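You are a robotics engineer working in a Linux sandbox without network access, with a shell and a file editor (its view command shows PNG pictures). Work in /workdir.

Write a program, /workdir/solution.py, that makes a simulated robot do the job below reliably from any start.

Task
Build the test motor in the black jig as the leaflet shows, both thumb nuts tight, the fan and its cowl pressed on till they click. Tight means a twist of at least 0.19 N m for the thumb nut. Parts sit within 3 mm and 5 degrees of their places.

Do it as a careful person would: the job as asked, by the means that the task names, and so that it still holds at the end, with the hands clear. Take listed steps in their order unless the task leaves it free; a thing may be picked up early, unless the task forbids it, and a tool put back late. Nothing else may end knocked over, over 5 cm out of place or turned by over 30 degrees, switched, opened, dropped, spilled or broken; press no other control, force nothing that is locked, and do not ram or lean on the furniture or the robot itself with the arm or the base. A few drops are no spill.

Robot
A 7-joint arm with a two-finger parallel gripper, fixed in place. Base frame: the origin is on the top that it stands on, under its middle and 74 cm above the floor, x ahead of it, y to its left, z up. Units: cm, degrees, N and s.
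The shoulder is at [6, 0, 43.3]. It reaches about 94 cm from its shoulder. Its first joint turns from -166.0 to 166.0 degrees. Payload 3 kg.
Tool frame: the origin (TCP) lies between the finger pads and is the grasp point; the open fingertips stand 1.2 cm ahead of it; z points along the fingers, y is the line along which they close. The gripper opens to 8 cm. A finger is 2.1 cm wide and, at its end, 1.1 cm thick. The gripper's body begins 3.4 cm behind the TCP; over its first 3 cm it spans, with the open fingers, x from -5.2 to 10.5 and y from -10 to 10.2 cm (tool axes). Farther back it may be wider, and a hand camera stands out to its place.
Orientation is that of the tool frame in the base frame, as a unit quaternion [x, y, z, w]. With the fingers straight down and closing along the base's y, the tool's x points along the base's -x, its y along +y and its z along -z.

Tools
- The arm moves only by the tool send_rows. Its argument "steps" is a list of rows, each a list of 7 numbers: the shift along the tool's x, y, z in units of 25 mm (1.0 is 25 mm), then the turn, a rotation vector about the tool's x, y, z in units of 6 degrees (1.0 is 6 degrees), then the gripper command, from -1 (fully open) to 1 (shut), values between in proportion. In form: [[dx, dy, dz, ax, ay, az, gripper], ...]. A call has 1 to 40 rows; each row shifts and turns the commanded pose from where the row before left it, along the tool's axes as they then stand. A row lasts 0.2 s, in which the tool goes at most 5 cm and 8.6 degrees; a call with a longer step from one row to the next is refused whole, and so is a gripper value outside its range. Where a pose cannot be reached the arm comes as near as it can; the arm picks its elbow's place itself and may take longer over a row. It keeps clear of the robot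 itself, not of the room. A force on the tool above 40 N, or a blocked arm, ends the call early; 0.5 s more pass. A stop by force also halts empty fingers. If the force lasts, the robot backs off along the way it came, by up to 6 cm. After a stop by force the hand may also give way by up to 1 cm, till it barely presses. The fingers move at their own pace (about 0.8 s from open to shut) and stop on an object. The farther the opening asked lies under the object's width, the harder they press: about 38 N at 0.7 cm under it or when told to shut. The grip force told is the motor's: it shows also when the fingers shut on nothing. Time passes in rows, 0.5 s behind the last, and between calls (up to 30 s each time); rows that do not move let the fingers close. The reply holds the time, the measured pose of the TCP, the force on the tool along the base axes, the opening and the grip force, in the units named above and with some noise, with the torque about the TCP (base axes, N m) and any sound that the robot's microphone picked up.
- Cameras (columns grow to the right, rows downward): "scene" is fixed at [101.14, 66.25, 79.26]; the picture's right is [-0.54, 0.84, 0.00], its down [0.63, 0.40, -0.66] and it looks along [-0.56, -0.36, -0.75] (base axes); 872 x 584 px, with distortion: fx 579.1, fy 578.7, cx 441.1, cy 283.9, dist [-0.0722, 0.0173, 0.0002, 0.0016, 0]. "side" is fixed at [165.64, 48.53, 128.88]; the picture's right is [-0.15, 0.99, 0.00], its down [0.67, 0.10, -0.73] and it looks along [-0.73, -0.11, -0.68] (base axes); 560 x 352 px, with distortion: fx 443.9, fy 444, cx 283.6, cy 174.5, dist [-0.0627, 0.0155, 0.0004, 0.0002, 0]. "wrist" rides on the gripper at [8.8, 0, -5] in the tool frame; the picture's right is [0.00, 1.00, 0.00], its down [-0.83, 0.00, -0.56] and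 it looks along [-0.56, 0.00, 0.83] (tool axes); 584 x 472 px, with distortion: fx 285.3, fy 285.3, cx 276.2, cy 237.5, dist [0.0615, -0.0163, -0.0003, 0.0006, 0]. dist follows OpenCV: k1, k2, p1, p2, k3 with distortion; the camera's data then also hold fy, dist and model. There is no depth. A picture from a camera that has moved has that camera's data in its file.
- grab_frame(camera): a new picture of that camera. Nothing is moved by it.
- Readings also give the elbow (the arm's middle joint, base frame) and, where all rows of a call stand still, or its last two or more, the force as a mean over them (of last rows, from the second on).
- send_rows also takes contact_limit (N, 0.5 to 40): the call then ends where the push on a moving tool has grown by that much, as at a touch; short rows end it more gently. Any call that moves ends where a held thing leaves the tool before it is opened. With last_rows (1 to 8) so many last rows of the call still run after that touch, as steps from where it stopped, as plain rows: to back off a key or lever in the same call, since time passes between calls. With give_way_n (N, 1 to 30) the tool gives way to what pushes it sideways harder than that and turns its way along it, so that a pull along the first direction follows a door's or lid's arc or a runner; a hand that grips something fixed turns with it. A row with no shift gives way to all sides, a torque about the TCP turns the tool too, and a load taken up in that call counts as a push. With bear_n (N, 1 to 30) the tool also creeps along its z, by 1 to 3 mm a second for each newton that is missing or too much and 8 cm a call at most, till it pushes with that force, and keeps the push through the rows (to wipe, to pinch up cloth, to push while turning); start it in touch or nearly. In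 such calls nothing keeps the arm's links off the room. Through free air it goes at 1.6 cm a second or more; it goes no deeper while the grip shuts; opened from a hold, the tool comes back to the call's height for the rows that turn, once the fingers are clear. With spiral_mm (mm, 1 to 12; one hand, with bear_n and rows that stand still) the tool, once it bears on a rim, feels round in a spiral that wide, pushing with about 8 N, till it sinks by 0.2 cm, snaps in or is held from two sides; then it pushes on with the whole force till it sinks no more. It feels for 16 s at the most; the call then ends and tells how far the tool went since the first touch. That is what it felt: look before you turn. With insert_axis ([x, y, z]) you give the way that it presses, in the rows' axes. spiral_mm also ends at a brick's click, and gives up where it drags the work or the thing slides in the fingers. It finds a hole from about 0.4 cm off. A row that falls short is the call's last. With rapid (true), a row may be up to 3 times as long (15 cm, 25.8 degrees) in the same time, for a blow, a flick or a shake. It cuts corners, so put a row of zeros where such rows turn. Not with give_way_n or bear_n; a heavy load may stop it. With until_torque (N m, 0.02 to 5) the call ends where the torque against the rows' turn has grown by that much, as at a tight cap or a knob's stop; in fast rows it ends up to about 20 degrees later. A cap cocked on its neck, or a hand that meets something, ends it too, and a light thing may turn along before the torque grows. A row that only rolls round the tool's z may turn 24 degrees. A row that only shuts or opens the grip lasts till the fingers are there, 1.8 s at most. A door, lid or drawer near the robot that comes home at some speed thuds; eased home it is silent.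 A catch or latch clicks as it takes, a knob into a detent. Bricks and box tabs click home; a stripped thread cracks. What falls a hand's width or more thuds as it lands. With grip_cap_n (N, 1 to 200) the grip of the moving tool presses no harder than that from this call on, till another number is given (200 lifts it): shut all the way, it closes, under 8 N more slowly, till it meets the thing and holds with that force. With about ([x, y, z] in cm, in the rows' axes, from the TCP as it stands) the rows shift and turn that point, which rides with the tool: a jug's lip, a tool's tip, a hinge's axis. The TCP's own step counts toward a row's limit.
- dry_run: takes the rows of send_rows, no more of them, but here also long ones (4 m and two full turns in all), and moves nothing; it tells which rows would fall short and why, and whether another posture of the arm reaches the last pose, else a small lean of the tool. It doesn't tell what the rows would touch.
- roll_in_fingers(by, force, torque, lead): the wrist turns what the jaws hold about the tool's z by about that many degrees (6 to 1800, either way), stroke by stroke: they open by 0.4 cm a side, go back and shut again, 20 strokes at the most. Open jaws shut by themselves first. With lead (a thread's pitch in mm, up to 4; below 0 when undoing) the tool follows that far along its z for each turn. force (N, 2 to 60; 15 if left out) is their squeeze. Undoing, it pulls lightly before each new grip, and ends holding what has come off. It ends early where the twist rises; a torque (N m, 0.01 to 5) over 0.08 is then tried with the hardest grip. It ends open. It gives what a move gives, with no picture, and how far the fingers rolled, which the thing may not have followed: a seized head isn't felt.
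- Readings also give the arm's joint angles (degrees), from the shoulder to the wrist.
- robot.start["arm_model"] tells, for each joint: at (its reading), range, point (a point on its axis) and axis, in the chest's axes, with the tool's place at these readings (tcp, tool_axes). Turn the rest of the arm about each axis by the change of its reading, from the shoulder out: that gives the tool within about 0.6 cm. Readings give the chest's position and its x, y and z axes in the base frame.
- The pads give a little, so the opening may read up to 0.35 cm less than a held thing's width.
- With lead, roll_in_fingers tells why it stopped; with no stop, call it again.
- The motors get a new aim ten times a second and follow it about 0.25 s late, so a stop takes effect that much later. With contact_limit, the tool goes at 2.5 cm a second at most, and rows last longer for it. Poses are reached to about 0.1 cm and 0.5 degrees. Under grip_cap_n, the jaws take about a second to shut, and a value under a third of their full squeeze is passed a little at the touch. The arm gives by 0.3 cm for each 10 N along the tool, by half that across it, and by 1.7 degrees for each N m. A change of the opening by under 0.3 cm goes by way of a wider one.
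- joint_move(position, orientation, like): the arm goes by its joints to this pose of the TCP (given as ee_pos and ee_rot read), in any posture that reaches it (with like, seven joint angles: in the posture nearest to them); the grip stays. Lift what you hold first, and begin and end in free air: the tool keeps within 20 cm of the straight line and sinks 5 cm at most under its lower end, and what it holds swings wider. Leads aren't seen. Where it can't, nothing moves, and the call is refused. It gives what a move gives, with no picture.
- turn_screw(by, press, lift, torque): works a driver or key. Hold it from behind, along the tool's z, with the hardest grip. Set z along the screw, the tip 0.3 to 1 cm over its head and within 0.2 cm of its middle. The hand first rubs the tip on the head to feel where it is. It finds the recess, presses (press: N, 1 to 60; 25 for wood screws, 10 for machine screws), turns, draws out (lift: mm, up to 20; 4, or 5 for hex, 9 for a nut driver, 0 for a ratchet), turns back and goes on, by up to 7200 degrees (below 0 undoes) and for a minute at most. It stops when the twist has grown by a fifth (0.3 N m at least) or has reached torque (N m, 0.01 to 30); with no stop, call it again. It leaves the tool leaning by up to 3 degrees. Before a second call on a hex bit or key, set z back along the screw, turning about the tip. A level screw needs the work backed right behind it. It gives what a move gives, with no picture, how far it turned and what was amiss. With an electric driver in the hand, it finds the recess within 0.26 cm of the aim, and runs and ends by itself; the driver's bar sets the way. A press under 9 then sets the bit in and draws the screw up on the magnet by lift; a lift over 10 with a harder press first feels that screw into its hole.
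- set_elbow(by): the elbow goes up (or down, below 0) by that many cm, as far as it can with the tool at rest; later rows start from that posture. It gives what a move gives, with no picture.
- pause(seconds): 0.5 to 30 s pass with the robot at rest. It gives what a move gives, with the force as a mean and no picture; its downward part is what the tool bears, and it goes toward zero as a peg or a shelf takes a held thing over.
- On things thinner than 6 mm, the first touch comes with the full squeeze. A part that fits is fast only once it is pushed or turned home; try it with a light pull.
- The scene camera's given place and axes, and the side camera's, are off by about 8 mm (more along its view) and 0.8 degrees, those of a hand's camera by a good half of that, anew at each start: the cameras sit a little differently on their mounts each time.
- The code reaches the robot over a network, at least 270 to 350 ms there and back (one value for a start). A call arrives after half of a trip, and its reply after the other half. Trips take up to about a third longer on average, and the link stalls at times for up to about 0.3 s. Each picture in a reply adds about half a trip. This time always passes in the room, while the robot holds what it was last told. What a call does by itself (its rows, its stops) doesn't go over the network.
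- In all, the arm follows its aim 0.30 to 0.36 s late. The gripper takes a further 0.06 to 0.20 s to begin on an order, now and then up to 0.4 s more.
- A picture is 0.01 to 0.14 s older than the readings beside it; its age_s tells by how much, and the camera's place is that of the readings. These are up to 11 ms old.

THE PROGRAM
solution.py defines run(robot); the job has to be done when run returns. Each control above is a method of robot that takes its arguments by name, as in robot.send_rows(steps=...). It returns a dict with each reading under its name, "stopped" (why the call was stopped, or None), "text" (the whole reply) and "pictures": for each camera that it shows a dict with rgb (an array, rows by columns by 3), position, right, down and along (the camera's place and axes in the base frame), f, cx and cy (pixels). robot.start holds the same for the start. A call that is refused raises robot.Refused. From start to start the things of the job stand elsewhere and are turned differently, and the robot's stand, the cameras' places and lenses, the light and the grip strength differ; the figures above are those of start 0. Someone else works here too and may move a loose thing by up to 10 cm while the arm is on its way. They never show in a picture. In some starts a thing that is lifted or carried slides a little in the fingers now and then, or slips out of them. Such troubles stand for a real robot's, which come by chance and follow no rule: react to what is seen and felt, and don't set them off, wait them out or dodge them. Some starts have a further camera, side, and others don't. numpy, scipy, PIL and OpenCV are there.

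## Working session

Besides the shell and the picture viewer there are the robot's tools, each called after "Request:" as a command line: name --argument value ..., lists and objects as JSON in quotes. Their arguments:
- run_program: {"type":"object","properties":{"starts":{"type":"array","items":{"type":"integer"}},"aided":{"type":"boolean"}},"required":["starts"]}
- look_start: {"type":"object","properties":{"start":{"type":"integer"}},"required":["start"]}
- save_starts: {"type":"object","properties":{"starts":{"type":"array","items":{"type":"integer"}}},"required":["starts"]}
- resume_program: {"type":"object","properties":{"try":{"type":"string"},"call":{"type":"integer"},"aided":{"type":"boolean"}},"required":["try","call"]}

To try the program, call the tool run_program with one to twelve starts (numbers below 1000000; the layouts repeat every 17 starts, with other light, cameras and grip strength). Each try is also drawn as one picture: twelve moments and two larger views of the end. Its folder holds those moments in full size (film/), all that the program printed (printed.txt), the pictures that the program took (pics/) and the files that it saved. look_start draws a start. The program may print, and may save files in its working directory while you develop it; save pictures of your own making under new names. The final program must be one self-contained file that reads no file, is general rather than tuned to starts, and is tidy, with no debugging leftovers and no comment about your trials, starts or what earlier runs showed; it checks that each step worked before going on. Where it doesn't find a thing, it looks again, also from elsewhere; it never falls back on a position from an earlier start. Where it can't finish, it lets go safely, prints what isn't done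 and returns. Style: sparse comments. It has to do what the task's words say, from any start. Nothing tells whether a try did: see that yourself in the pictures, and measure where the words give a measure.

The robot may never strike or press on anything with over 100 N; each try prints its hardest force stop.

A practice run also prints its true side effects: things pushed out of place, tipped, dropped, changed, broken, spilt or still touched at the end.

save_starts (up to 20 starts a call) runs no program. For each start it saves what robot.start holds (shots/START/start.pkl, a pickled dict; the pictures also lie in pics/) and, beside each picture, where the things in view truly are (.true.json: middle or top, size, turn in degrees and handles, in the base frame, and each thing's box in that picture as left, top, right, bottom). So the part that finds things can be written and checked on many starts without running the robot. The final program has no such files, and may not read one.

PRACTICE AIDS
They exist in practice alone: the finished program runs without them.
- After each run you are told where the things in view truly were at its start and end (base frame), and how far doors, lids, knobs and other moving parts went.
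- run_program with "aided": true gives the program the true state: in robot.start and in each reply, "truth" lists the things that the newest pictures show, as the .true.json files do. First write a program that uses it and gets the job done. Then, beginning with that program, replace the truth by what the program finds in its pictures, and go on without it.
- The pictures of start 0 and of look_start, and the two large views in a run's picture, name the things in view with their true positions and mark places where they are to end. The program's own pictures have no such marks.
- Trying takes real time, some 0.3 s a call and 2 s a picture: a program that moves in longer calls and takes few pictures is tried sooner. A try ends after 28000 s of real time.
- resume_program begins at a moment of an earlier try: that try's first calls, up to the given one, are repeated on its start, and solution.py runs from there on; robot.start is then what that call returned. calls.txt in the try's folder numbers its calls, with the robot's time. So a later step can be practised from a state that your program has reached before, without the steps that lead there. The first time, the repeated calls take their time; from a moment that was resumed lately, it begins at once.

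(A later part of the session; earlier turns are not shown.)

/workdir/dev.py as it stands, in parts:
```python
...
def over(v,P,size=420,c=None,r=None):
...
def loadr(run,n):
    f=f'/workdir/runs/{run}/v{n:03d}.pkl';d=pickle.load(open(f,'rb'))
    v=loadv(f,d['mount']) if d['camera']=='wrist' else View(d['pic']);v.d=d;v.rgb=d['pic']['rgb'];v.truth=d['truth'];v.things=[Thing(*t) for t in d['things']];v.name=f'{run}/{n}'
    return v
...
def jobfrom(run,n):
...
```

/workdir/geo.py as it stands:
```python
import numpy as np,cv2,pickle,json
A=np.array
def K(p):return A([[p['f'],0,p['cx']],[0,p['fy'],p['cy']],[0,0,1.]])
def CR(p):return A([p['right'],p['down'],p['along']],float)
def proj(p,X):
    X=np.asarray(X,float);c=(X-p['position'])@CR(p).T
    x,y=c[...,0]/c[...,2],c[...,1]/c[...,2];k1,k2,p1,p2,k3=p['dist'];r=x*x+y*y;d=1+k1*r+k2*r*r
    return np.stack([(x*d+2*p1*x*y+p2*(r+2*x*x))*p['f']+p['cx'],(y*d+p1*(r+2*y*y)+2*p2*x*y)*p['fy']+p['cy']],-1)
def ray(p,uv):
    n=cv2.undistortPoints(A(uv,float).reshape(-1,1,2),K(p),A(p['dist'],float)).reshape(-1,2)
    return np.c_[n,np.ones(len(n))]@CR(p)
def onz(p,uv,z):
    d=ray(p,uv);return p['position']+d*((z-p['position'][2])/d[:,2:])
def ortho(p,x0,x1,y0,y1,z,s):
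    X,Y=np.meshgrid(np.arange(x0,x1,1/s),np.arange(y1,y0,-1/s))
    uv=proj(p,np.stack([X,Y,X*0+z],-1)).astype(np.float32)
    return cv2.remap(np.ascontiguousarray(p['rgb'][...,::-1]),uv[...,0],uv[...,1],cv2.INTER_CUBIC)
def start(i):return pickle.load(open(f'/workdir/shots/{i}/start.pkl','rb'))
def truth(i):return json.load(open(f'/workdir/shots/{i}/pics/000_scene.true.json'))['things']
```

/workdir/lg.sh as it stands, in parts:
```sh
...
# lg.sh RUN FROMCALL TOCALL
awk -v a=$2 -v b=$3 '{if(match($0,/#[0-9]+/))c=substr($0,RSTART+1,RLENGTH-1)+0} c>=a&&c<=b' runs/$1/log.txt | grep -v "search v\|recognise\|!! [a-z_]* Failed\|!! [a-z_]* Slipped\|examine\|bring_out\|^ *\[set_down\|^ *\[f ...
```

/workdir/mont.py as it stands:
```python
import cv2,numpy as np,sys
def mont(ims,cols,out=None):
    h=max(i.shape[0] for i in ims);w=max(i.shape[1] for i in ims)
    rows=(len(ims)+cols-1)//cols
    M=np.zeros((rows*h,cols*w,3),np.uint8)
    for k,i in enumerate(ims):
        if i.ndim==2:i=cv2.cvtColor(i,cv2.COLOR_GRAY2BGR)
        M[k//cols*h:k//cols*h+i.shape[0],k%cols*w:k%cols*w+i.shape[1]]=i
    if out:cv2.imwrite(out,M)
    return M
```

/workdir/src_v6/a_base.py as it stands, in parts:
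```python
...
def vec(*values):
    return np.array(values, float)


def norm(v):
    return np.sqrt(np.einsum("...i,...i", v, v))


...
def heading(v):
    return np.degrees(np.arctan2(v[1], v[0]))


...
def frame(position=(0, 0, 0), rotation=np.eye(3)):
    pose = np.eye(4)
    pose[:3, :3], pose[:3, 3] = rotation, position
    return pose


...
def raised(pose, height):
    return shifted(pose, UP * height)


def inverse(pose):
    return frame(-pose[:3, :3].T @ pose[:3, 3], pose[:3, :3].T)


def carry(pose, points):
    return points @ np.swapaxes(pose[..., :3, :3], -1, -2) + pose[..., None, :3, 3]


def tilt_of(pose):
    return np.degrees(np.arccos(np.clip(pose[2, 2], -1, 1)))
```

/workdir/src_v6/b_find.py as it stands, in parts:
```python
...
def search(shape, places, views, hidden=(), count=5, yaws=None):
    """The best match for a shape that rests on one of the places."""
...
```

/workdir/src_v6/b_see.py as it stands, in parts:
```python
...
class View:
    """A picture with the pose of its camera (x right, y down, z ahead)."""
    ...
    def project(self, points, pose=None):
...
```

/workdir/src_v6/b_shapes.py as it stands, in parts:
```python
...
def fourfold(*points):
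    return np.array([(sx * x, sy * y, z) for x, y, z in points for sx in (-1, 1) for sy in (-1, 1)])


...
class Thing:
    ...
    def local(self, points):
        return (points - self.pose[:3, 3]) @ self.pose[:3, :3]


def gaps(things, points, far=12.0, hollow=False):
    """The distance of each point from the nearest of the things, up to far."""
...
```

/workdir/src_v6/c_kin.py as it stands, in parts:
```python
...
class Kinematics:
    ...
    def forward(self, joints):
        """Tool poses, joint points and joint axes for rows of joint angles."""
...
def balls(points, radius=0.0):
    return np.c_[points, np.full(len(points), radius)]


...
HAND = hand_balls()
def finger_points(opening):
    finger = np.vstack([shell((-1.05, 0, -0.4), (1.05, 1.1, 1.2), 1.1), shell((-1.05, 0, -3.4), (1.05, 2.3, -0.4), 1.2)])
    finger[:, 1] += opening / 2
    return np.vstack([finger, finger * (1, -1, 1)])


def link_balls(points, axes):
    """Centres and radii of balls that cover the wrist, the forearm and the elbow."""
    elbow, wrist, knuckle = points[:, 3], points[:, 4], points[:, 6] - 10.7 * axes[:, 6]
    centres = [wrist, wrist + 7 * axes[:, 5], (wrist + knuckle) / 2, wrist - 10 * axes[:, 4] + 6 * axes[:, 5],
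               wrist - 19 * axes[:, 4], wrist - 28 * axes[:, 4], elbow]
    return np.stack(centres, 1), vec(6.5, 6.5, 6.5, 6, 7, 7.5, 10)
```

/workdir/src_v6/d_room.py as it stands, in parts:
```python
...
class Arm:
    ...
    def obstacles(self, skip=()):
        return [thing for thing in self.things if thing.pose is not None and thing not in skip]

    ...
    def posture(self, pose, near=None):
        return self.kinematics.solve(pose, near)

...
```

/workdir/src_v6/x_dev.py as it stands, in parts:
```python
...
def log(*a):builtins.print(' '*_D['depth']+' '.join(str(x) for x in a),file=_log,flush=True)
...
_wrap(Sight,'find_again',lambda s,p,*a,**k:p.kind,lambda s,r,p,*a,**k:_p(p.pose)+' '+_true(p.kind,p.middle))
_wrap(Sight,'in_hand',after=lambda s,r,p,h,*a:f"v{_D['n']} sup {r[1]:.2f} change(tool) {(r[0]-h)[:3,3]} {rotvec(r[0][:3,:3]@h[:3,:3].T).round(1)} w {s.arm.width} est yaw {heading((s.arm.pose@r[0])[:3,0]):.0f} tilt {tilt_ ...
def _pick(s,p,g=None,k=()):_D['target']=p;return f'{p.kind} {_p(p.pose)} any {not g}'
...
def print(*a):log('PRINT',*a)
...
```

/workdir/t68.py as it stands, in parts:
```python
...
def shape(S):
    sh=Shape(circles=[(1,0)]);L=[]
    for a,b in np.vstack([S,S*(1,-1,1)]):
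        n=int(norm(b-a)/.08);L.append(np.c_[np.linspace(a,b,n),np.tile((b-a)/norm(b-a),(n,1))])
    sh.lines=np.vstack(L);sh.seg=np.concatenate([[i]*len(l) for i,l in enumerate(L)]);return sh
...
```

```bash
cd /workdir; export OMP_NUM_THREADS=1 OPENBLAS_NUM_THREADS=1; cat > t71.py <<'E'
from dev import *
import sys
run=sys.argv[1]
for n in map(int,sys.argv[2:]):
    j,v=jobfrom(run,n);a=j.arm
    P=a.pose;print(n,'pose',P[:3,3],'lean',round(180-tilt_of(P)),'fingers to',round(heading(P[:3,2])),'J',a.joints.round(),'w',a.width)
    for dz in (0,1,2,3,4):
        Q=raised(P,-dz);q=a.posture(Q,a.joints);tools,pts,ax=a.kinematics.forward(q[None]);c,r=link_balls(pts,ax)
        H=np.vstack([HAND,balls(finger_points(a.width))]);C=carry(Q,H[:,:3])
        g=sorted((round(float((gaps([t],C)-H[:,3]).min()),2),t.kind) for t in a.obstacles())[:3]
        gl=sorted((round(float((gaps([t],c[0],20)-r).min()),2),t.kind) for t in a.obstacles())[:2]
        print('  z',Q[2,3].round(2),'floor',(C[:,2]-H[:,3]).min().round(2),H[(C[:,2]-H[:,3]).argmin()],g,'links',gl,(c[0,:,2]-r).min().round(1))
print([(t['name'][:9],t['centre'][:2]) for t in v.truth])
print([(t.kind,t.pose[:2,3].round(1).tolist()) for t in a.obstacles()])
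E
python3 t71.py 037_start136 44 48; sed -n '145,153p' runs/037_start136/calls.txt; ls runs/037_start136/film | head -20
```

```text
44 pose [47.95  42.712  4.416] lean 52 fingers to -55 J [ 61.  61.  -4.  88. -48.  67. -33.] w 4.15
  z 4.42 floor 2.85 [-1.05   2.075  1.2    0.   ] [(1.85, 'bearing'), (2.24, 'block'), (2.57, 'jig fittings')] links [(9.5, 'block'), (10.0, 'bearing')] 13.5
  z 3.42 floor 1.85 [-1.05   2.075  1.2    0.   ] [(1.05, 'bearing'), (1.62, 'block'), (1.76, 'jig fittings')] links [(8.5, 'block'), (9.5, 'nut')] 12.5
  z 2.42 floor 0.85 [-1.05   2.075  1.2    0.   ] [(0.8, 'bearing'), (1.08, 'block'), (1.24, 'jig fittings')] links [(7.5, 'block'), (8.5, 'nut')] 11.5
  z 1.42 floor -0.15 [-1.05   2.075  1.2    0.   ] [(0.58, 'block'), (0.61, 'jig fittings'), (0.81, 'bearing')] links [(6.5, 'block'), (7.5, 'nut')] 10.5
  z 0.42 floor -1.15 [-1.05   2.075  1.2    0.   ] [(0.08, 'block'), (0.19, 'jig fittings'), (0.5, 'cowl')] links [(5.5, 'block'), (6.5, 'nut')] 9.5
48 pose [47.886 42.685  4.416] lean 52 fingers to -50 J [ 61.  59.  -4.  91. -53.  64. -33.] w 4.15
  z 4.42 floor 2.85 [-1.05   2.075  1.2    0.   ] [(1.85, 'bearing'), (2.25, 'block'), (2.41, 'jig')] links [(9.5, 'block'), (10.0, 'bearing')] 13.5
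  z 3.42 floor 1.85 [-1.05   2.075  1.2    0.   ] [(1.05, 'bearing'), (1.58, 'jig fittings'), (1.62, 'block')] links [(8.5, 'block'), (9.5, 'nut')] 12.5
  z 2.42 floor 0.85 [-1.05   2.075  1.2    0.   ] [(0.8, 'bearing'), (1.0, 'jig fittings'), (1.41, 'block')] links [(7.5, 'block'), (8.5, 'nut')] 11.5
  z 1.42 floor -0.15 [-1.05   2.075  1.2    0.   ] [(0.4, 'jig fittings'), (0.81, 'bearing'), (0.89, 'jig')] links [(6.5, 'block'), (7.5, 'nut')] 10.5
  z 0.42 floor -1.15 [-1.05   2.075  1.2    0.   ] [(0.0, 'block'), (0.22, 'jig fittings'), (0.48, 'jig')] links [(5.5, 'block'), (7.5, 'nut')] 9.6
[('front end', [39.7, 31.1]), ('ball bear', [20.0, 12.3]), ('wound sta', [20.8, 33.5]), ('motor rot', [44.8, 18.9]), ('ball bear', [48.1, 42.4]), ('housing r', [20.3, 22.2]), ('rear end ', [31.1, 14.2]), ('thumb nut', [28.0, 52.3]), ('thumb nut', [51.7, 35.9]), ('cooling f', [54.5, 44.1]), ('fan cowl', [48.1, 60.8]), ('magnifyin', [32.5, 75.0])]
[('front shield', [39.7, 31.1]), ('bearing', [48.1, 42.5]), ('stator', [20.8, 33.5]), ('rotor', [44.8, 18.9]), ('bearing', [20.0, 12.2]), ('housing', [20.3, 22.2]), ('rear shield', [31.1, 14.1]), ('nut', [27.9, 52.3]), ('nut', [51.7, 35.9]), ('fan', [54.5, 44.1]), ('cowl', [48.1, 60.8]), ('block', [37.7, 51.4]), ('stand', [0.0, 0.0]), ('jig', [39.6, 31.1]), ('jig fittings', [39.6, 31.1]), ('leaflet room', [6.3, 37.3]), ('wall', [38.2, 31.1])]
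145 382.0 s send_rows
146 384.3 s joint_move
147 384.8 s grab_frame
148 386.8 s send_rows
149 389.4 s joint_move
150 389.8 s grab_frame
151 391.6 s joint_move
152 393.6 s send_rows
153 395.0 s send_rows
00_0s.png
01_36s.png
02_122s.png
03_188s.png
04_305s.png
05_430s.png
06_659s.png
07_907s.png
08_1120s.png
09_1310s.png
10_1651s.png
11_2057s.png
```

```bash
cd /workdir; export OMP_NUM_THREADS=1 OPENBLAS_NUM_THREADS=1; cat > t72.py <<'E'
from dev import *
import sys,re
run=sys.argv[1]
L=open(f'runs/{run}/log.txt').read().split('\n')
last=None
for l in L:
    m=re.search(r'recognise v(\d+) bearing',l)
    if m:last=int(m[1])
    m=re.search(r'#(\d+) \d+s send_rows 5 \[([^\]]*)\]',l)
    if m and last:
        p=vec(*map(float,m[2].split()));j,v=jobfrom(run,last);a=j.arm;Q=raised(a.pose,p[2]-a.pose[2,3])
        if norm(Q[:3,3]-p)>3:continue
        H=np.vstack([HAND,balls(finger_points(a.width))]);C=carry(Q,H[:,:3]);out=[]
        for t in a.obstacles():
            g=gaps([t],C)-H[:,3];i=g.argmin();P=carry(t.pose,t.shape.lines[:,:3]);k=norm(P-C[i]).argmin();out.append((round(float(g[i]),2),t.kind,H[i].round(1).tolist(),carry(inverse(Q),P[k][None])[0].round(1).tolist()))
        print(m[1],last,p,'lean',round(180-tilt_of(Q)),'to',round(heading(Q[:3,2])),*sorted(out)[:3])
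E
python3 t72.py 037_start136 | cut -c1-260
```

```text
152 44 [47.95 42.81  2.63] lean 52 to -55 (0.8, 'bearing', [-1.0, 2.1, 1.2, 0.0], [-0.9, 1.3, 1.2]) (1.2, 'block', [0.0, 4.7, -7.1, 4.8], [-5.7, 5.0, -8.7]) (1.32, 'jig fittings', [-1.0, 3.2, 1.2, 0.0], [-0.6, 3.5, 2.5])
167 48 [47.9  42.82  2.37] lean 52 to -50 (0.8, 'bearing', [-1.0, 2.1, 1.2, 0.0], [-0.7, 1.3, 1.0]) (0.99, 'jig fittings', [-1.0, 3.2, 1.2, 0.0], [-0.8, 3.4, 2.2]) (1.39, 'block', [0.0, 4.7, -7.1, 4.8], [-5.8, 4.0, -9.2])
201 56 [47.87 42.84  2.59] lean 52 to -55 (0.8, 'bearing', [-1.0, 2.1, 1.2, 0.0], [-1.0, 1.3, 1.0]) (1.23, 'block', [0.0, 4.7, -7.1, 4.8], [-5.7, 5.0, -8.8]) (1.24, 'jig fittings', [-1.0, 3.2, 1.2, 0.0], [-0.7, 3.5, 2.4])
216 60 [47.71 42.71  2.35] lean 52 to -50 (0.79, 'bearing', [-1.0, -2.1, 1.2, 0.0], [-0.7, -1.3, 1.0]) (1.01, 'jig fittings', [-1.0, 3.2, 1.2, 0.0], [-0.7, 3.5, 2.1]) (1.37, 'block', [0.0, 4.7, -7.1, 4.8], [-5.7, 4.1, -9.2])
249 68 [47.81 42.63  2.62] lean 52 to -55 (0.77, 'bearing', [-1.0, 2.0, 1.2, 0.0], [-1.0, 1.3, 1.0]) (1.19, 'block', [0.0, 4.7, -7.1, 4.8], [-5.7, 4.8, -8.7]) (1.3, 'jig fittings', [-1.0, 3.1, 1.2, 0.0], [-0.6, 3.3, 2.5])
264 72 [47.85 42.62  2.29] lean 52 to -50 (0.77, 'bearing', [-1.0, -2.0, 1.2, 0.0], [-0.6, -1.3, 1.0]) (1.0, 'jig fittings', [-1.0, 3.1, 1.2, 0.0], [-0.7, 3.4, 2.1]) (1.32, 'block', [0.0, 3.2, -7.2, 4.8], [-5.7, 3.6, -9.2])
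297 80 [47.86 42.75  2.61] lean 52 to -55 (0.77, 'bearing', [-1.0, 2.0, 1.2, 0.0], [-1.0, 1.3, 1.0]) (1.22, 'block', [0.0, 4.7, -7.1, 4.8], [-5.7, 5.0, -8.8]) (1.29, 'jig fittings', [-1.0, 3.1, 1.2, 0.0], [-0.7, 3.5, 2.4])
312 84 [47.98 42.79  2.38] lean 52 to -50 (0.77, 'bearing', [-1.0, -2.0, 1.2, 0.0], [-0.7, -1.3, 1.1]) (1.06, 'jig fittings', [-1.0, 3.1, 1.2, 0.0], [-0.7, 3.5, 2.2]) (1.35, 'block', [0.0, 4.7, -7.1, 4.8], [-5.7, 4.1, -9.2])
345 92 [47.94 42.61  2.65] lean 52 to -55 (0.77, 'bearing', [-1.0, 2.0, 1.2, 0.0], [-1.1, 1.3, 1.0]) (1.26, 'block', [0.0, 4.7, -7.1, 4.8], [-5.8, 5.0, -8.8]) (1.28, 'jig fittings', [-1.0, 3.1, 1.2, 0.0], [-0.7, 3.5, 2.4])
360 96 [47.89 42.74  2.22] lean 52 to -50 (0.76, 'bearing', [-1.0, 2.0, 1.2, 0.0], [-0.6, 1.3, 0.9]) (0.92, 'jig fittings', [-1.0, 3.1, 1.2, 0.0], [-0.7, 3.4, 2.0]) (1.26, 'jig', [0.0, 6.2, -7.0, 4.8], [0.2, 6.8, -1.0])
395 104 [48.04 42.9   2.62] lean 52 to -55 (0.76, 'bearing', [-1.0, -2.0, 1.2, 0.0], [-1.0, -1.3, 1.1]) (1.19, 'block', [0.0, 4.7, -7.1, 4.8], [-5.7, 5.1, -8.7]) (1.35, 'jig fittings', [-1.0, 3.1, 1.2, 0.0], [-0.8, 3.4, 2.5])
409 108 [48.08 42.66  2.25] lean 52 to -50 (0.76, 'bearing', [-1.0, 2.0, 1.2, 0.0], [-0.7, 1.3, 0.9]) (1.03, 'jig fittings', [-1.0, 3.1, 1.2, 0.0], [-0.7, 3.6, 2.1]) (1.31, 'block', [0.0, 4.7, -7.1, 4.8], [-5.7, 4.1, -9.3])
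442 116 [48.11 42.67  2.51] lean 52 to -55 (0.79, 'bearing', [-1.0, -2.1, 1.2, 0.0], [-0.9, -1.3, 1.1]) (1.14, 'block', [0.0, 4.7, -7.1, 4.8], [-5.6, 5.1, -8.8]) (1.29, 'jig fittings', [-1.0, 3.2, 1.2, 0.0], [-0.7, 3.4, 2.5])
457 120 [48.04 42.64  2.26] lean 52 to -50 (0.79, 'bearing', [-1.0, 2.1, 1.2, 0.0], [-0.7, 1.3, 0.9]) (1.02, 'jig fittings', [-1.0, 3.2, 1.2, 0.0], [-0.7, 3.5, 2.1]) (1.32, 'block', [0.0, 4.7, -7.1, 4.8], [-5.7, 4.1, -9.3])
490 128 [47.9 42.7  2.6] lean 52 to -55 (0.8, 'bearing', [-1.0, -2.1, 1.2, 0.0], [-0.9, -1.3, 1.1]) (1.21, 'block', [0.0, 4.7, -7.1, 4.8], [-5.7, 4.9, -8.8]) (1.26, 'jig fittings', [-1.0, 3.2, 1.2, 0.0], [-0.6, 3.4, 2.4])
505 132 [47.91 42.49  2.16] lean 52 to -50 (0.8, 'bearing', [-1.0, 2.1, 1.2, 0.0], [-1.5, 1.3, 1.6]) (0.89, 'jig fittings', [0.0, 3.2, 1.2, 0.0], [-0.5, 3.5, 1.9]) (1.26, 'jig', [0.0, 6.2, -7.0, 4.8], [0.3, 6.7, -1.0])
```

View /workdir/runs/037_start136/film/05_430s.png

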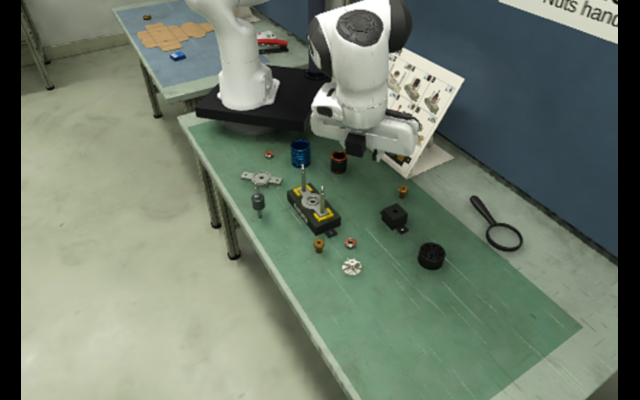

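```bash
cd /workdir; export OMP_NUM_THREADS=1 OPENBLAS_NUM_THREADS=1; cat >> t72.py <<'E'
        B=[t for t in a.obstacles() if t.kind=='block']
        print('    lump dist',[round(float(gaps(B,carry(Q,vec(c)))[0]),2) for c in((-4.2,4.2,-12.7),(-4.2,-4.2,-12.7),(-4.2,4.2,-11),(-3,4.2,-12.7))],B[0].local(carry(Q,vec((-4.2,4.2,-12.7)))).round(1))
E
python3 t72.py 037_start136 | grep lump | head -8; grep -n "4.2, -4.2\|4.2,-4.2" *.py | cut -c1-120 | head
cat > t73.py <<'E'
from dev import *
import geo
ims=[]
for s in (0,3,200,201):
    st=geo.start(s)
    for cam in ('scene',):
        v=View(st['pictures'][cam]);P=frame(st['ee_pos'],Rotation.from_quat(st['ee_rot']).as_matrix())
        im=np.ascontiguousarray(st['pictures'][cam]['rgb'][...,::-1]);im=cv2.resize(im,None,fx=3,fy=3,interpolation=cv2.INTER_CUBIC)
        for c,col in (((-4.2,-4.2,-12.7),(0,0,255)),((-4.2,4.2,-12.7),(0,255,0)),((4.2,4.2,-12.7),(255,0,0)),((4.2,-4.2,-12.7),(255,0,255))):
            p=carry(P,vec(c));u=v.project(p)[0]*3+1;cv2.circle(im,tuple(u.astype(int)),int(3*3.6*v.focal[0]/((p[0]-v.eye)@v.pose[:3,2])),col,1)
        u=(v.project(carry(P,vec((0,0,-10))))[0]*3).astype(int);im=cv2.copyMakeBorder(im,400,400,400,400,0);ims.append(im[u[1]+100:u[1]+700,u[0]+100:u[0]+700])
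cv2.imwrite('v/a.png',np.hstack(ims[:2]))
E
python3 t73.py
```

```text
    lump dist [3.64, 6.37, 2.59, 4.58] [[-0.8 -0.2  7.1]]
    lump dist [3.38, 5.33, 2.33, 4.32] [[-2.  -0.4  6.9]]
    lump dist [3.6, 6.3, 2.55, 4.54] [[-0.9 -0.3  7.1]]
    lump dist [3.36, 5.36, 2.31, 4.3] [[-2.  -0.4  6.9]]
    lump dist [3.63, 6.21, 2.58, 4.57] [[-1.  -0.2  7.1]]
    lump dist [3.3, 5.22, 2.25, 4.24] [[-2.1 -0.3  6.8]]
    lump dist [3.62, 6.35, 2.57, 4.56] [[-0.9 -0.2  7.1]]
    lump dist [3.39, 5.37, 2.34, 4.33] [[-2.  -0.3  6.9]]
solution.py:721:                      vec((5.8, 0, -8.2, 0.7), (0, 0, -13, 5), (0, 0, -18, 5.5), (0, 0, -24, 6), (-4.2, 
t72.py:18:        print('    lump dist',[round(float(gaps(B,carry(Q,vec(c)))[0]),2) for c in((-4.2,4.2,-12.7),(-4.2,-4.2
```

View /workdir/v/a.png

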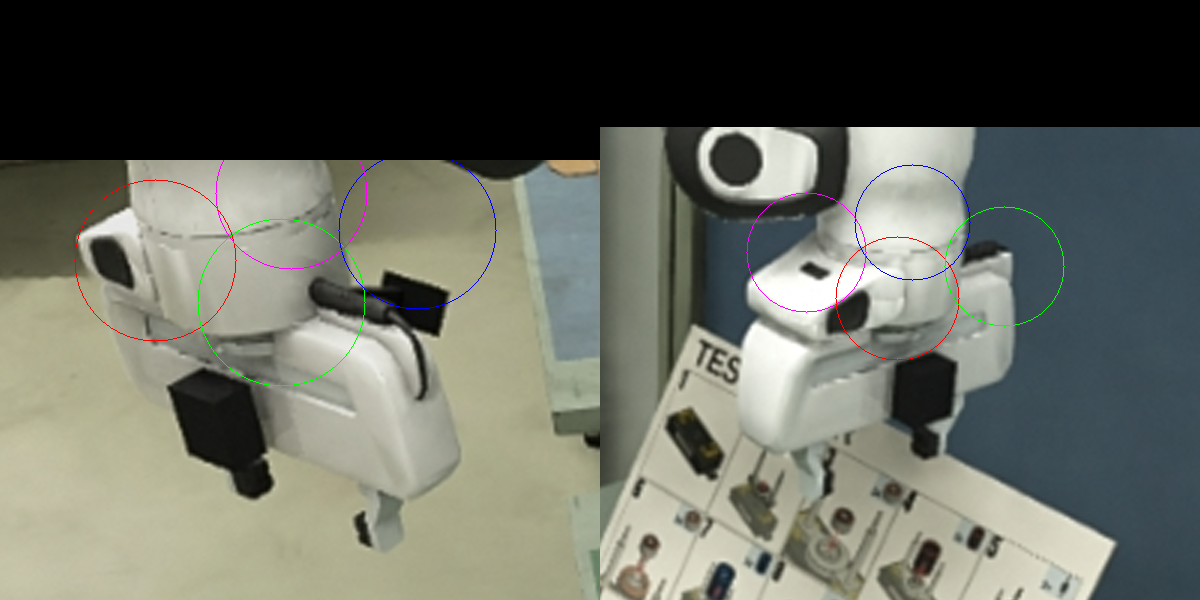

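```bash
cd /workdir; export OMP_NUM_THREADS=1 OPENBLAS_NUM_THREADS=1; cat > t74.py <<'E'
exec(open('t72.py').read().split("        H=np.vstack")[0].replace("last=None","last=None;QQ=[]")+"        QQ.append((Q,[t for t in a.obstacles() if t.kind=='block'],a.posture(Q,a.joints),a))\n")
A=[q for q in QQ if heading(q[0][:3,2])<-52.5];B=[q for q in QQ if heading(q[0][:3,2])>-52.5]
for c in [(0,y,z) for z in(-7,-9,-11,-13,-16,-20) for y in (0,3,6)]:
    print(c,[round(np.mean([gaps(b,carry(Q,vec(c)),30)[0] for Q,b,_,_ in G]),2).item() for G in (A,B)],end='; ')
print()
for G in A,B:
    Q,b,q,a=G[0];print(carry(inverse(Q),carry(b[0].pose,fourfold((2.2,2.2,3.5)))).round(1).tolist())
    t,p,ax=a.kinematics.forward(q[None]);c,r=link_balls(p,ax);print(c[0].round(1).tolist())
E
python3 t74.py 037_start136; awk '{if(match($0,/#[0-9]+/))c=substr($0,RSTART+1,RLENGTH-1)+0} c>=140&&c<=310' runs/037_start160/log.txt | grep -v "search v\|\[bring_out\|\[set_down\|fit sup\|\[inspect\|\[find_ag\|recognise" | sed 's/change(tool)//; s/ [0-9]*s real//; s/  */ /g; s/foot \[[^]]*\]//; s/stopped in row/row/' | cut -c1-175 | head -70
```

```text
(0, 0, -7) [6.0, 6.0]; (0, 3, -7) [6.0, 6.0]; (0, 6, -7) [5.75, 6.0]; (0, 0, -9) [6.0, 5.0]; (0, 3, -9) [5.0, 5.0]; (0, 6, -9) [5.0, 5.12]; (0, 0, -11) [6.0, 5.88]; (0, 3, -11) [6.0, 5.38]; (0, 6, -11) [6.0, 6.0]; (0, 0, -13) [7.0, 6.0]; (0, 3, -13) [7.0, 6.0]; (0, 6, -13) [7.0, 6.5]; (0, 0, -16) [8.88, 8.0]; (0, 3, -16) [8.12, 8.0]; (0, 6, -16) [8.12, 8.0]; (0, 0, -20) [11.0, 10.88]; (0, 3, -20) [11.0, 10.88]; (0, 6, -20) [11.0, 11.0]; 
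[[-5.7, 5.2, -8.7], [-8.4, 6.0, -12.1], [-6.2, 0.8, -9.3], [-8.9, 1.6, -12.7]]
[[37.3, 49.6, 21.2], [31.2, 48.1, 18.3], [38.0, 52.8, 18.3], [28.9, 44.3, 27.3], [31.4, 41.9, 37.5], [28.5, 38.3, 45.3], [21.9, 27.8, 50.0]]
[[-5.7, 4.2, -9.2], [-8.4, 4.6, -12.6], [-6.0, -0.2, -9.5], [-8.7, 0.2, -13.0]]
[[36.7, 48.6, 21.0], [30.7, 46.6, 18.0], [37.1, 51.9, 18.0], [28.5, 43.1, 27.2], [30.9, 41.5, 37.6], [28.2, 38.1, 45.5], [21.6, 27.8, 50.6]]
 in_hand v41 sup 0.56 [0.02 0. 0.03] [ 0. -0. 0.] w 2.46 est yaw 90 tilt 0 true-est [-0.01 -0.08 0.03]  tilt 0 yaw -174.0
 plan_set_down [ 57.98 -16.03 0. ] yaw -90.1 tilt 0.0 lean 15 gap 1.70
 #147 358s joint_move [ 58.04 -16.03 3.81] F [ 1.2 -0.6 2.7] w 0.0 heard: thud
 !! set_down Slipped the part slipped out of the fingers
 !! bring_out Slipped the part slipped out of the fingers
 !! fetch Slipped the part slipped out of the fingers
PRINT Trying again: the part slipped out of the fingers.
 examine bearing v45 merit 0.18 [54.61 -1.67 5.27] yaw -92.4 tilt 90.0
find_again [54.61 -1.67 5.27] yaw -92.4 tilt 90.0 true-est [ 7.11 -13.02 -3.97]  tilt 90 yaw 109.0
[fetch] #158 bearing 
 examine bearing v49 merit 0.15 [ 62.06 -16.23 1.27] yaw 127.5 tilt 90.0
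 find_again [ 62.06 -16.23 1.27] yaw 127.5 tilt 90.0 true-est [0.02 0.44 0.03]  tilt 90 yaw 109.0
 !! bring_out Failed the hand cannot get at the bearing
 !! fetch Failed the hand cannot get at the bearing
PRINT Trying again: the hand cannot get at the bearing.
[fetch] #166 bearing 
 [pick] #166 bearing [ 62.06 -16.23 1.27] yaw 127.5 tilt 90.0 any True
 examine bearing v55 merit 0.24 [ 62.35 -14.99 1.27] yaw -157.0 tilt 90.0
 find_again [ 62.35 -14.99 1.27] yaw -157.0 tilt 90.0 true-est [-0.08 -0.07 0.03]  tilt 90 yaw 109.0
 pick False w 4.12 lean 15
 [pick] #181 bearing [ 62.35 -14.99 1.27] yaw -157.0 tilt 90.0 any True
 find_again [76.86 -3.76 0. ] yaw 0.0 tilt 0.0 true-est [ 0.04 -0.04 0. ]  tilt 0 yaw -29.0
 take (-0.8, 0.6, 1.2) (15, -0.55, -20, 1.5) gap 0.82
 pick True w 1.18 lean 15
 in_hand v60 sup 0.12 [-0.05 0. -0.09] [-0. -0. -0.] w 1.18 est yaw 80 tilt 90 true-est [-0.04 -0.14 -0.07]  tilt 90 yaw 88.0
 plan_set_down [ 53.98 -18.03 1.27] yaw 89.9 tilt 88.3 lean 10 gap 1.89
 in_hand v61 sup 0.12 [-0.05 0. -0.09] [-0. -0. 0.] w 1.18 est yaw 90 tilt 88 true-est [-0.01 -0.1 -0.08]  tilt 90 yaw 90.0
 #204 554s send_rows 3 [ 53.32 -18.85 1.92] F [ 0.1 0. -0.1] w 1.18 row 16: 
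 examine bearing v65 merit 0.12 [ 53.56 -19.54 1.27] yaw 114.7 tilt 90.0
 examine bearing v67 merit 0.04 [ 39.04 -19.09 1.27] yaw 40.4 tilt 90.0
 examine bearing v79 merit 0.26 [ 17.94 -35.85 1.27] yaw 111.3 tilt 90.0
 find_again [ 17.94 -35.85 1.27] yaw 111.3 tilt 90.0 true-est [35.69 16.68 0.03]  tilt 90 yaw 90.0
 [pick] #243 bearing [ 17.94 -35.85 1.27] yaw 111.3 tilt 90.0 any True
 examine bearing v85 merit 0.20 [ 20.15 -36.07 1.27] yaw 54.5 tilt 90.0
 find_again [ 20.15 -36.07 1.27] yaw 54.5 tilt 90.0 true-est [32.9 16.96 0.03]  tilt 90 yaw 90.0
 pick False w 4.06 lean 15
 [pick] #258 bearing [ 20.15 -36.07 1.27] yaw 54.5 tilt 90.0 any True
 #265 736s send_rows 5 [ 21.49 -36.05 2.97] F [-0.2 0.6 0.9] w 4.05 row 8: 
 examine bearing v91 merit 0.36 [ 18.94 -35.75 1.27] yaw 86.1 tilt 90.0
 find_again [ 18.94 -35.75 1.27] yaw 86.1 tilt 90.0 true-est [34.42 16.54 0.03]  tilt 90 yaw 90.0
 pick False w 4.06 lean 15
 [pick] #278 bearing [ 18.94 -35.75 1.27] yaw 86.1 tilt 90.0 any True
 examine bearing v97 merit 0.18 [ 20.22 -36.23 1.27] yaw 52.3 tilt 90.0
 find_again [ 20.22 -36.23 1.27] yaw 52.3 tilt 90.0 true-est [32.8 17.14 0.03]  tilt 90 yaw 90.0
 pick False w 4.06 lean 15
 [pick] #293 bearing [ 20.22 -36.23 1.27] yaw 52.3 tilt 90.0 any True
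 #301 842s send_rows 5 [ 22.03 -36.16 2.44] F [ 1.1 0. -0.6] w 4.06 row 8: 
 examine bearing v103 merit 0.20 [ 20.41 -36.4 1.27] yaw 54.1 tilt 90.0
 find_again [ 20.41 -36.4 1.27] yaw 54.1 tilt 90.0 true-est [32.62 17.3 0.03]  tilt 90 yaw 90.0
 pick False w 4.06 lean 15
```

```bash
cd /workdir; export OMP_NUM_THREADS=1 OPENBLAS_NUM_THREADS=1; cat sheet.py; cat > t75.py <<'E'
from dev import *
run='037_start160';ims=[]
for n,p in [(45,(54.61,-1.67,5.3)),(45,(61.7,-14.7,1.3)),(48,(62.1,-15.8,1.3)),(49,(62.1,-15.8,1.3)),(54,(62.3,-15,1.3)),(55,(62.3,-15,1.3)),(62,(53.6,-19.2,1.3)),(63,(53.6,-19.2,1.3)),(64,(53.6,-19.2,1.3)),(65,(53.6,-19.2,1.3)),(79,(18,-35.8,1.3)),(91,(18.9,-35.8,1.3))]:
    v=loadr(run,n);p=vec(p);u=v.project(p)[0];r=4*v.focal[0]/norm(p[0]-v.eye)
    im=over(v,p,300,u,r);cv2.putText(im,str(n),(5,20),0,.7,(0,255,255),2);ims.append(im)
cv2.imwrite('v/a.png',np.vstack([np.hstack(ims[i:i+4]) for i in (0,4,8)]))
E
python3 t75.py
```

```text
from dev import *
import sys
ims=[]
for a in sys.argv[1:]:
    run,n=a.split(':');im=cv2.resize(loadr(run,int(n)).rgb[::-1,::-1,::-1].copy(),(438,354),interpolation=cv2.INTER_AREA);cv2.putText(im,a[4:],(4,14),0,.5,(255,0,255),1);ims.append(im)
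while len(ims)%3:ims.append(0*ims[0])
cv2.imwrite('v/a.png',np.vstack([np.hstack(ims[i:i+3]) for i in range(0,len(ims),3)]))
```

View /workdir/v/a.png

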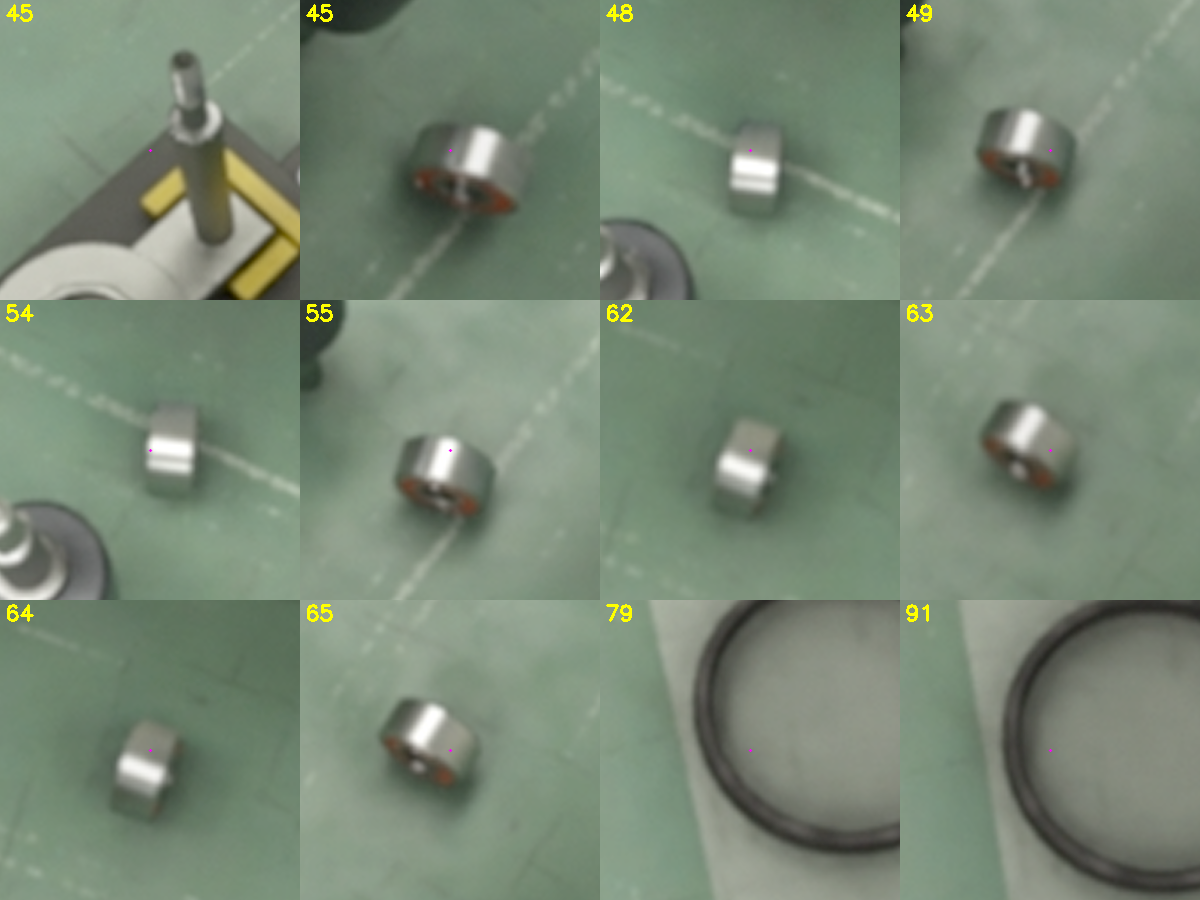

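```bash
cd /workdir; export OMP_NUM_THREADS=1 OPENBLAS_NUM_THREADS=1; sed -i 's/vec(c)),30)/vec(c)),30.)/' t74.py; python3 t74.py 037_start136 | head -1; cat t37.py t38.py; cat cases27.py | head -30
```

```text
(0, 0, -7) [6.67, 6.42]; (0, 3, -7) [6.22, 6.18]; (0, 6, -7) [6.02, 6.36]; (0, 0, -9) [6.25, 5.93]; (0, 3, -9) [5.9, 5.74]; (0, 6, -9) [5.77, 5.96]; (0, 0, -11) [6.45, 6.09]; (0, 3, -11) [6.24, 5.98]; (0, 6, -11) [6.19, 6.21]; (0, 0, -13) [7.22, 6.85]; (0, 3, -13) [7.13, 6.82]; (0, 6, -13) [7.16, 7.04]; (0, 0, -16) [9.02, 8.64]; (0, 3, -16) [8.95, 8.64]; (0, 6, -16) [8.97, 8.79]; (0, 0, -20) [11.53, 11.1]; (0, 3, -20) [11.43, 11.11]; (0, 6, -20) [11.46, 11.2]; 
from cases import *
def case(run,kind,n):
    job,v=jobfrom(run,n);S=job.sight;views=[loadr(run,n-1),v]
    S.unseen.pose=None
    blk=[t for t in job.arm.things if t.kind=='block'][0]
    if blk.pose is not None:blk.pose=S.bench@upright(13.05,15.55)
    part=[p for p in job.parts if p.kind==kind and p.pose is None];part=(part or [p for p in job.parts if p.kind==kind])[0];part.pose=None
    return job,S,part,views
if __name__=='__main__':
  for run,kind,n,near,c,tilt in sorted(CASES,key=lambda c:(c[1],c[5]))[int(sys.argv[1])::2]:
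    if tilt<5 and (n+len(kind))%3 and kind not in('cowl','rotor'):continue
    job,S,part,views=case(run,kind,n);t0=time.time()
    if not all(v.shows(v.project(c)) for v in views):continue
    places=grid(frame(c*(1,1,0)),24,24,.4);screens=S.screens(part)
    free=places[(gaps(screens,places+UP*.7,3.)>.6)&(gaps([S.leaflet],places)>-1)]
    out=[]
    for look in LOOKS[kind]:
        m,P=search(look,free,views,screens)
        if P is None:out.append('-');continue
        e=norm(carry(P,look.middle[None])[0]-c);out.append(f'{tilt_of(P):.0f}:{m:.2f}'+('!%.0f'%e if e>1 else ''))
    print(f'{kind} {tilt} {run[:3]}_{run[9:]} {n}{"n"*near}',*out,flush=True)
from t37 import *
SEL=eval(sys.argv[2]) if len(sys.argv)>2 else None
for run,kind,n,near,c,tilt in sorted(CASES,key=lambda c:(c[1],c[5]))[int(sys.argv[1])::2]:
    if near or tilt<5 and (n+len(kind))%3 and kind not in('cowl','rotor','rear shield') and c[2]<SHAPES[kind].height/2+.3:continue
    if SEL and (kind,tilt) not in SEL:continue
    job,S,part,views=case(run,kind,n);t0=time.time()
    if not all(v.shows(v.project(c)) for v in views):continue
    nxt=[k for k in CASES if k[:3]==(run,kind,n+2) and k[3]]
    close=[loadr(run,n+1),loadr(run,n+2)] if nxt else []
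    S.look_round=lambda *a:close
    regions=[p[norm(p[:,:2]-c[:2])<14] for p in(S.mat(),job.ledges(part))]
    notes=[];ex=S.examine
    def exam(*a):
        m=ex(*a);notes.append(f'{m.merit:.2f}');return m
    S.examine=exam
    ok=S.hunt(part,LOOKS[kind],regions,views)
    print(f'{kind} {tilt} {run[2:3]}_{run[9:]} {n}{"n"*len(nxt)}',f'-> {tilt_of(part.pose):.0f} e{norm(part.middle-c):.1f}' if ok else 'NONE',*notes,f'{time.time()-t0:.0f}s',flush=True)
from dev import *
import re,sys
def collect():
    C=[]
    for d in sorted(glob.glob('runs/0*_start*')):
        if int(d[5:8])<27 or not os.path.exists(d+'/log.txt') or d.endswith('021_start2'):continue
        kind=None;last=None
        for l in open(d+'/log.txt'):
            m=re.search(r'\[find_again\] #\d+ (.*)',l)
            if m:kind=m[1].strip();last=None;first=True
            m=re.search(r'search v(\d+)',l)
            if m and kind:
                n=int(m[1])
                if n!=last and(last is None or n==last+2):C.append((d[5:],kind,n,last is not None))
                last=n
    out=[];seen=set()
    for run,kind,n,near in C:
        ds=[pickle.load(open(f'runs/{run}/v{k:03d}.pkl','rb')) for k in(n-1,n)]
        known=[t[1][:3,3] for t in ds[1]['things'] if t[0]==kind and t[1] is not None]
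        T=[t for t in ds[1]['truth'] if t['name']==LONG[kind] and all(norm(vec(*t['centre'])[:2]-k[:2])>2.5 for k in known)]
        if len(T)!=1 or not any(t['name']==LONG[kind] and norm(vec(*t['centre'])-T[0]['centre'])<.5 for t in ds[0]['truth']):continue
        key=(run,kind,near,*np.round(vec(*T[0]['centre'])/2))
        if key not in seen:seen.add(key);out.append((run,kind,n,near,vec(*T[0]['centre']),T[0].get('tilt') or 0))
    return out
if __name__=='__main__':
    C=collect();pickle.dump(C,open('cases27.pkl','wb'));print(len(C))
    import collections
    print(collections.Counter((c[1],c[5]) for c in C))
else:CASES=pickle.load(open('cases.pkl','rb'))
```

```bash
cd /workdir; export OMP_NUM_THREADS=1 OPENBLAS_NUM_THREADS=1; tail -2 cases.py; python3 cases27.py; python3 - <<'E'
import pickle
A=pickle.load(open('/workdir/cases.pkl','rb'));B=pickle.load(open('/workdir/cases27.pkl','rb'))
k={c[:3] for c in B};C=B+[c for c in A if c[:3] not in k]
pickle.dump([c for c in C if c[1]=='bearing'],open('/workdir/casesb.pkl','wb'))
print([(c[0],c[2],c[3],c[5]) for c in C if c[1]=='bearing' and c[5]>5])
E
export CASES=casesb.pkl; (python3 t38.py 0 > o1.txt 2>&1 & python3 t38.py 1 > o2.txt 2>&1; wait); cat o1.txt o2.txt | sort -k2,2n -k3
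```

```text
    print(collections.Counter((c[1],c[5]) for c in C))
else:CASES=pickle.load(open(os.environ.get('CASES','cases.pkl'),'rb'))
212
Counter({('nut', 78): 34, ('nut', 0): 30, ('rear shield', 0): 17, ('bearing', 0): 17, ('rotor', 90): 16, ('fan', 0): 16, ('bearing', 90): 12, ('stator', 90): 10, ('stator', 0): 8, ('housing', 90): 8, ('housing', 0): 7, ('cowl', 0): 6, ('front shield', 107): 4, ('stator', 180): 4, ('rear shield', 22): 3, ('front shield', 0): 3, ('front shield', 104): 2, ('cowl', 22): 2, ('bearing', 180): 2, ('rear shield', 90): 2, ('fan', 141): 2, ('rear shield', 174): 2, ('nut', 180): 2, ('front shield', 5): 2, ('housing', 180): 1})
[('027_start1', 91, False, 90), ('027_start1', 93, True, 90), ('027_start3', 55, False, 180), ('027_start6', 69, False, 90), ('027_start6', 71, True, 90), ('027_start6', 77, False, 90), ('027_start6', 79, True, 90), ('027_start6', 89, False, 90), ('027_start6', 91, True, 90), ('027_start6', 97, False, 180), ('037_start160', 43, False, 90), ('037_start160', 45, True, 90), ('037_start160', 63, False, 90), ('037_start160', 65, True, 90), ('025_start1', 99, False, 180), ('025_start10', 152, False, 180)]
bearing 0 0_0 35 -> 0 e0.1 1s
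bearing 0 1_9 20 -> 0 e0.0 1s
bearing 0 5_10 77 -> 90 e3.0 0.39 13s
bearing 0 5_6 86 -> 0 e0.1 2s
bearing 0 6_34 29 -> 0 e0.1 1s
bearing 0 7_145 47 -> 0 e0.0 3s
bearing 0 7_149 29 -> 0 e0.0 2s
bearing 0 8_51 29 -> 0 e0.1 1s
bearing 0 8_51 35 -> 0 e0.1 3s
bearing 0 8_51 47 -> 0 e0.1 3s
bearing 0 8_51 77 -> 0 e0.1 3s
bearing 90 7_1 91n -> 90 e0.9 0.24 22s
bearing 90 7_160 43n -> 88 e12.6 0.32 15s
bearing 90 7_160 63n -> 90 e12.0 0.12 0.19 29s
bearing 90 7_6 69n -> 90 e0.1 0.33 13s
bearing 90 7_6 77n -> 90 e0.6 0.10 0.23 25s
bearing 90 7_6 89n -> 90 e0.0 0.24 12s
bearing 180 5_1 99 -> 0 e0.1 1s
bearing 180 5_10 152 -> 0 e0.1 2s
bearing 180 7_3 55 -> 0 e0.1 2s
bearing 180 7_6 97 -> 0 e0.1 2s
```

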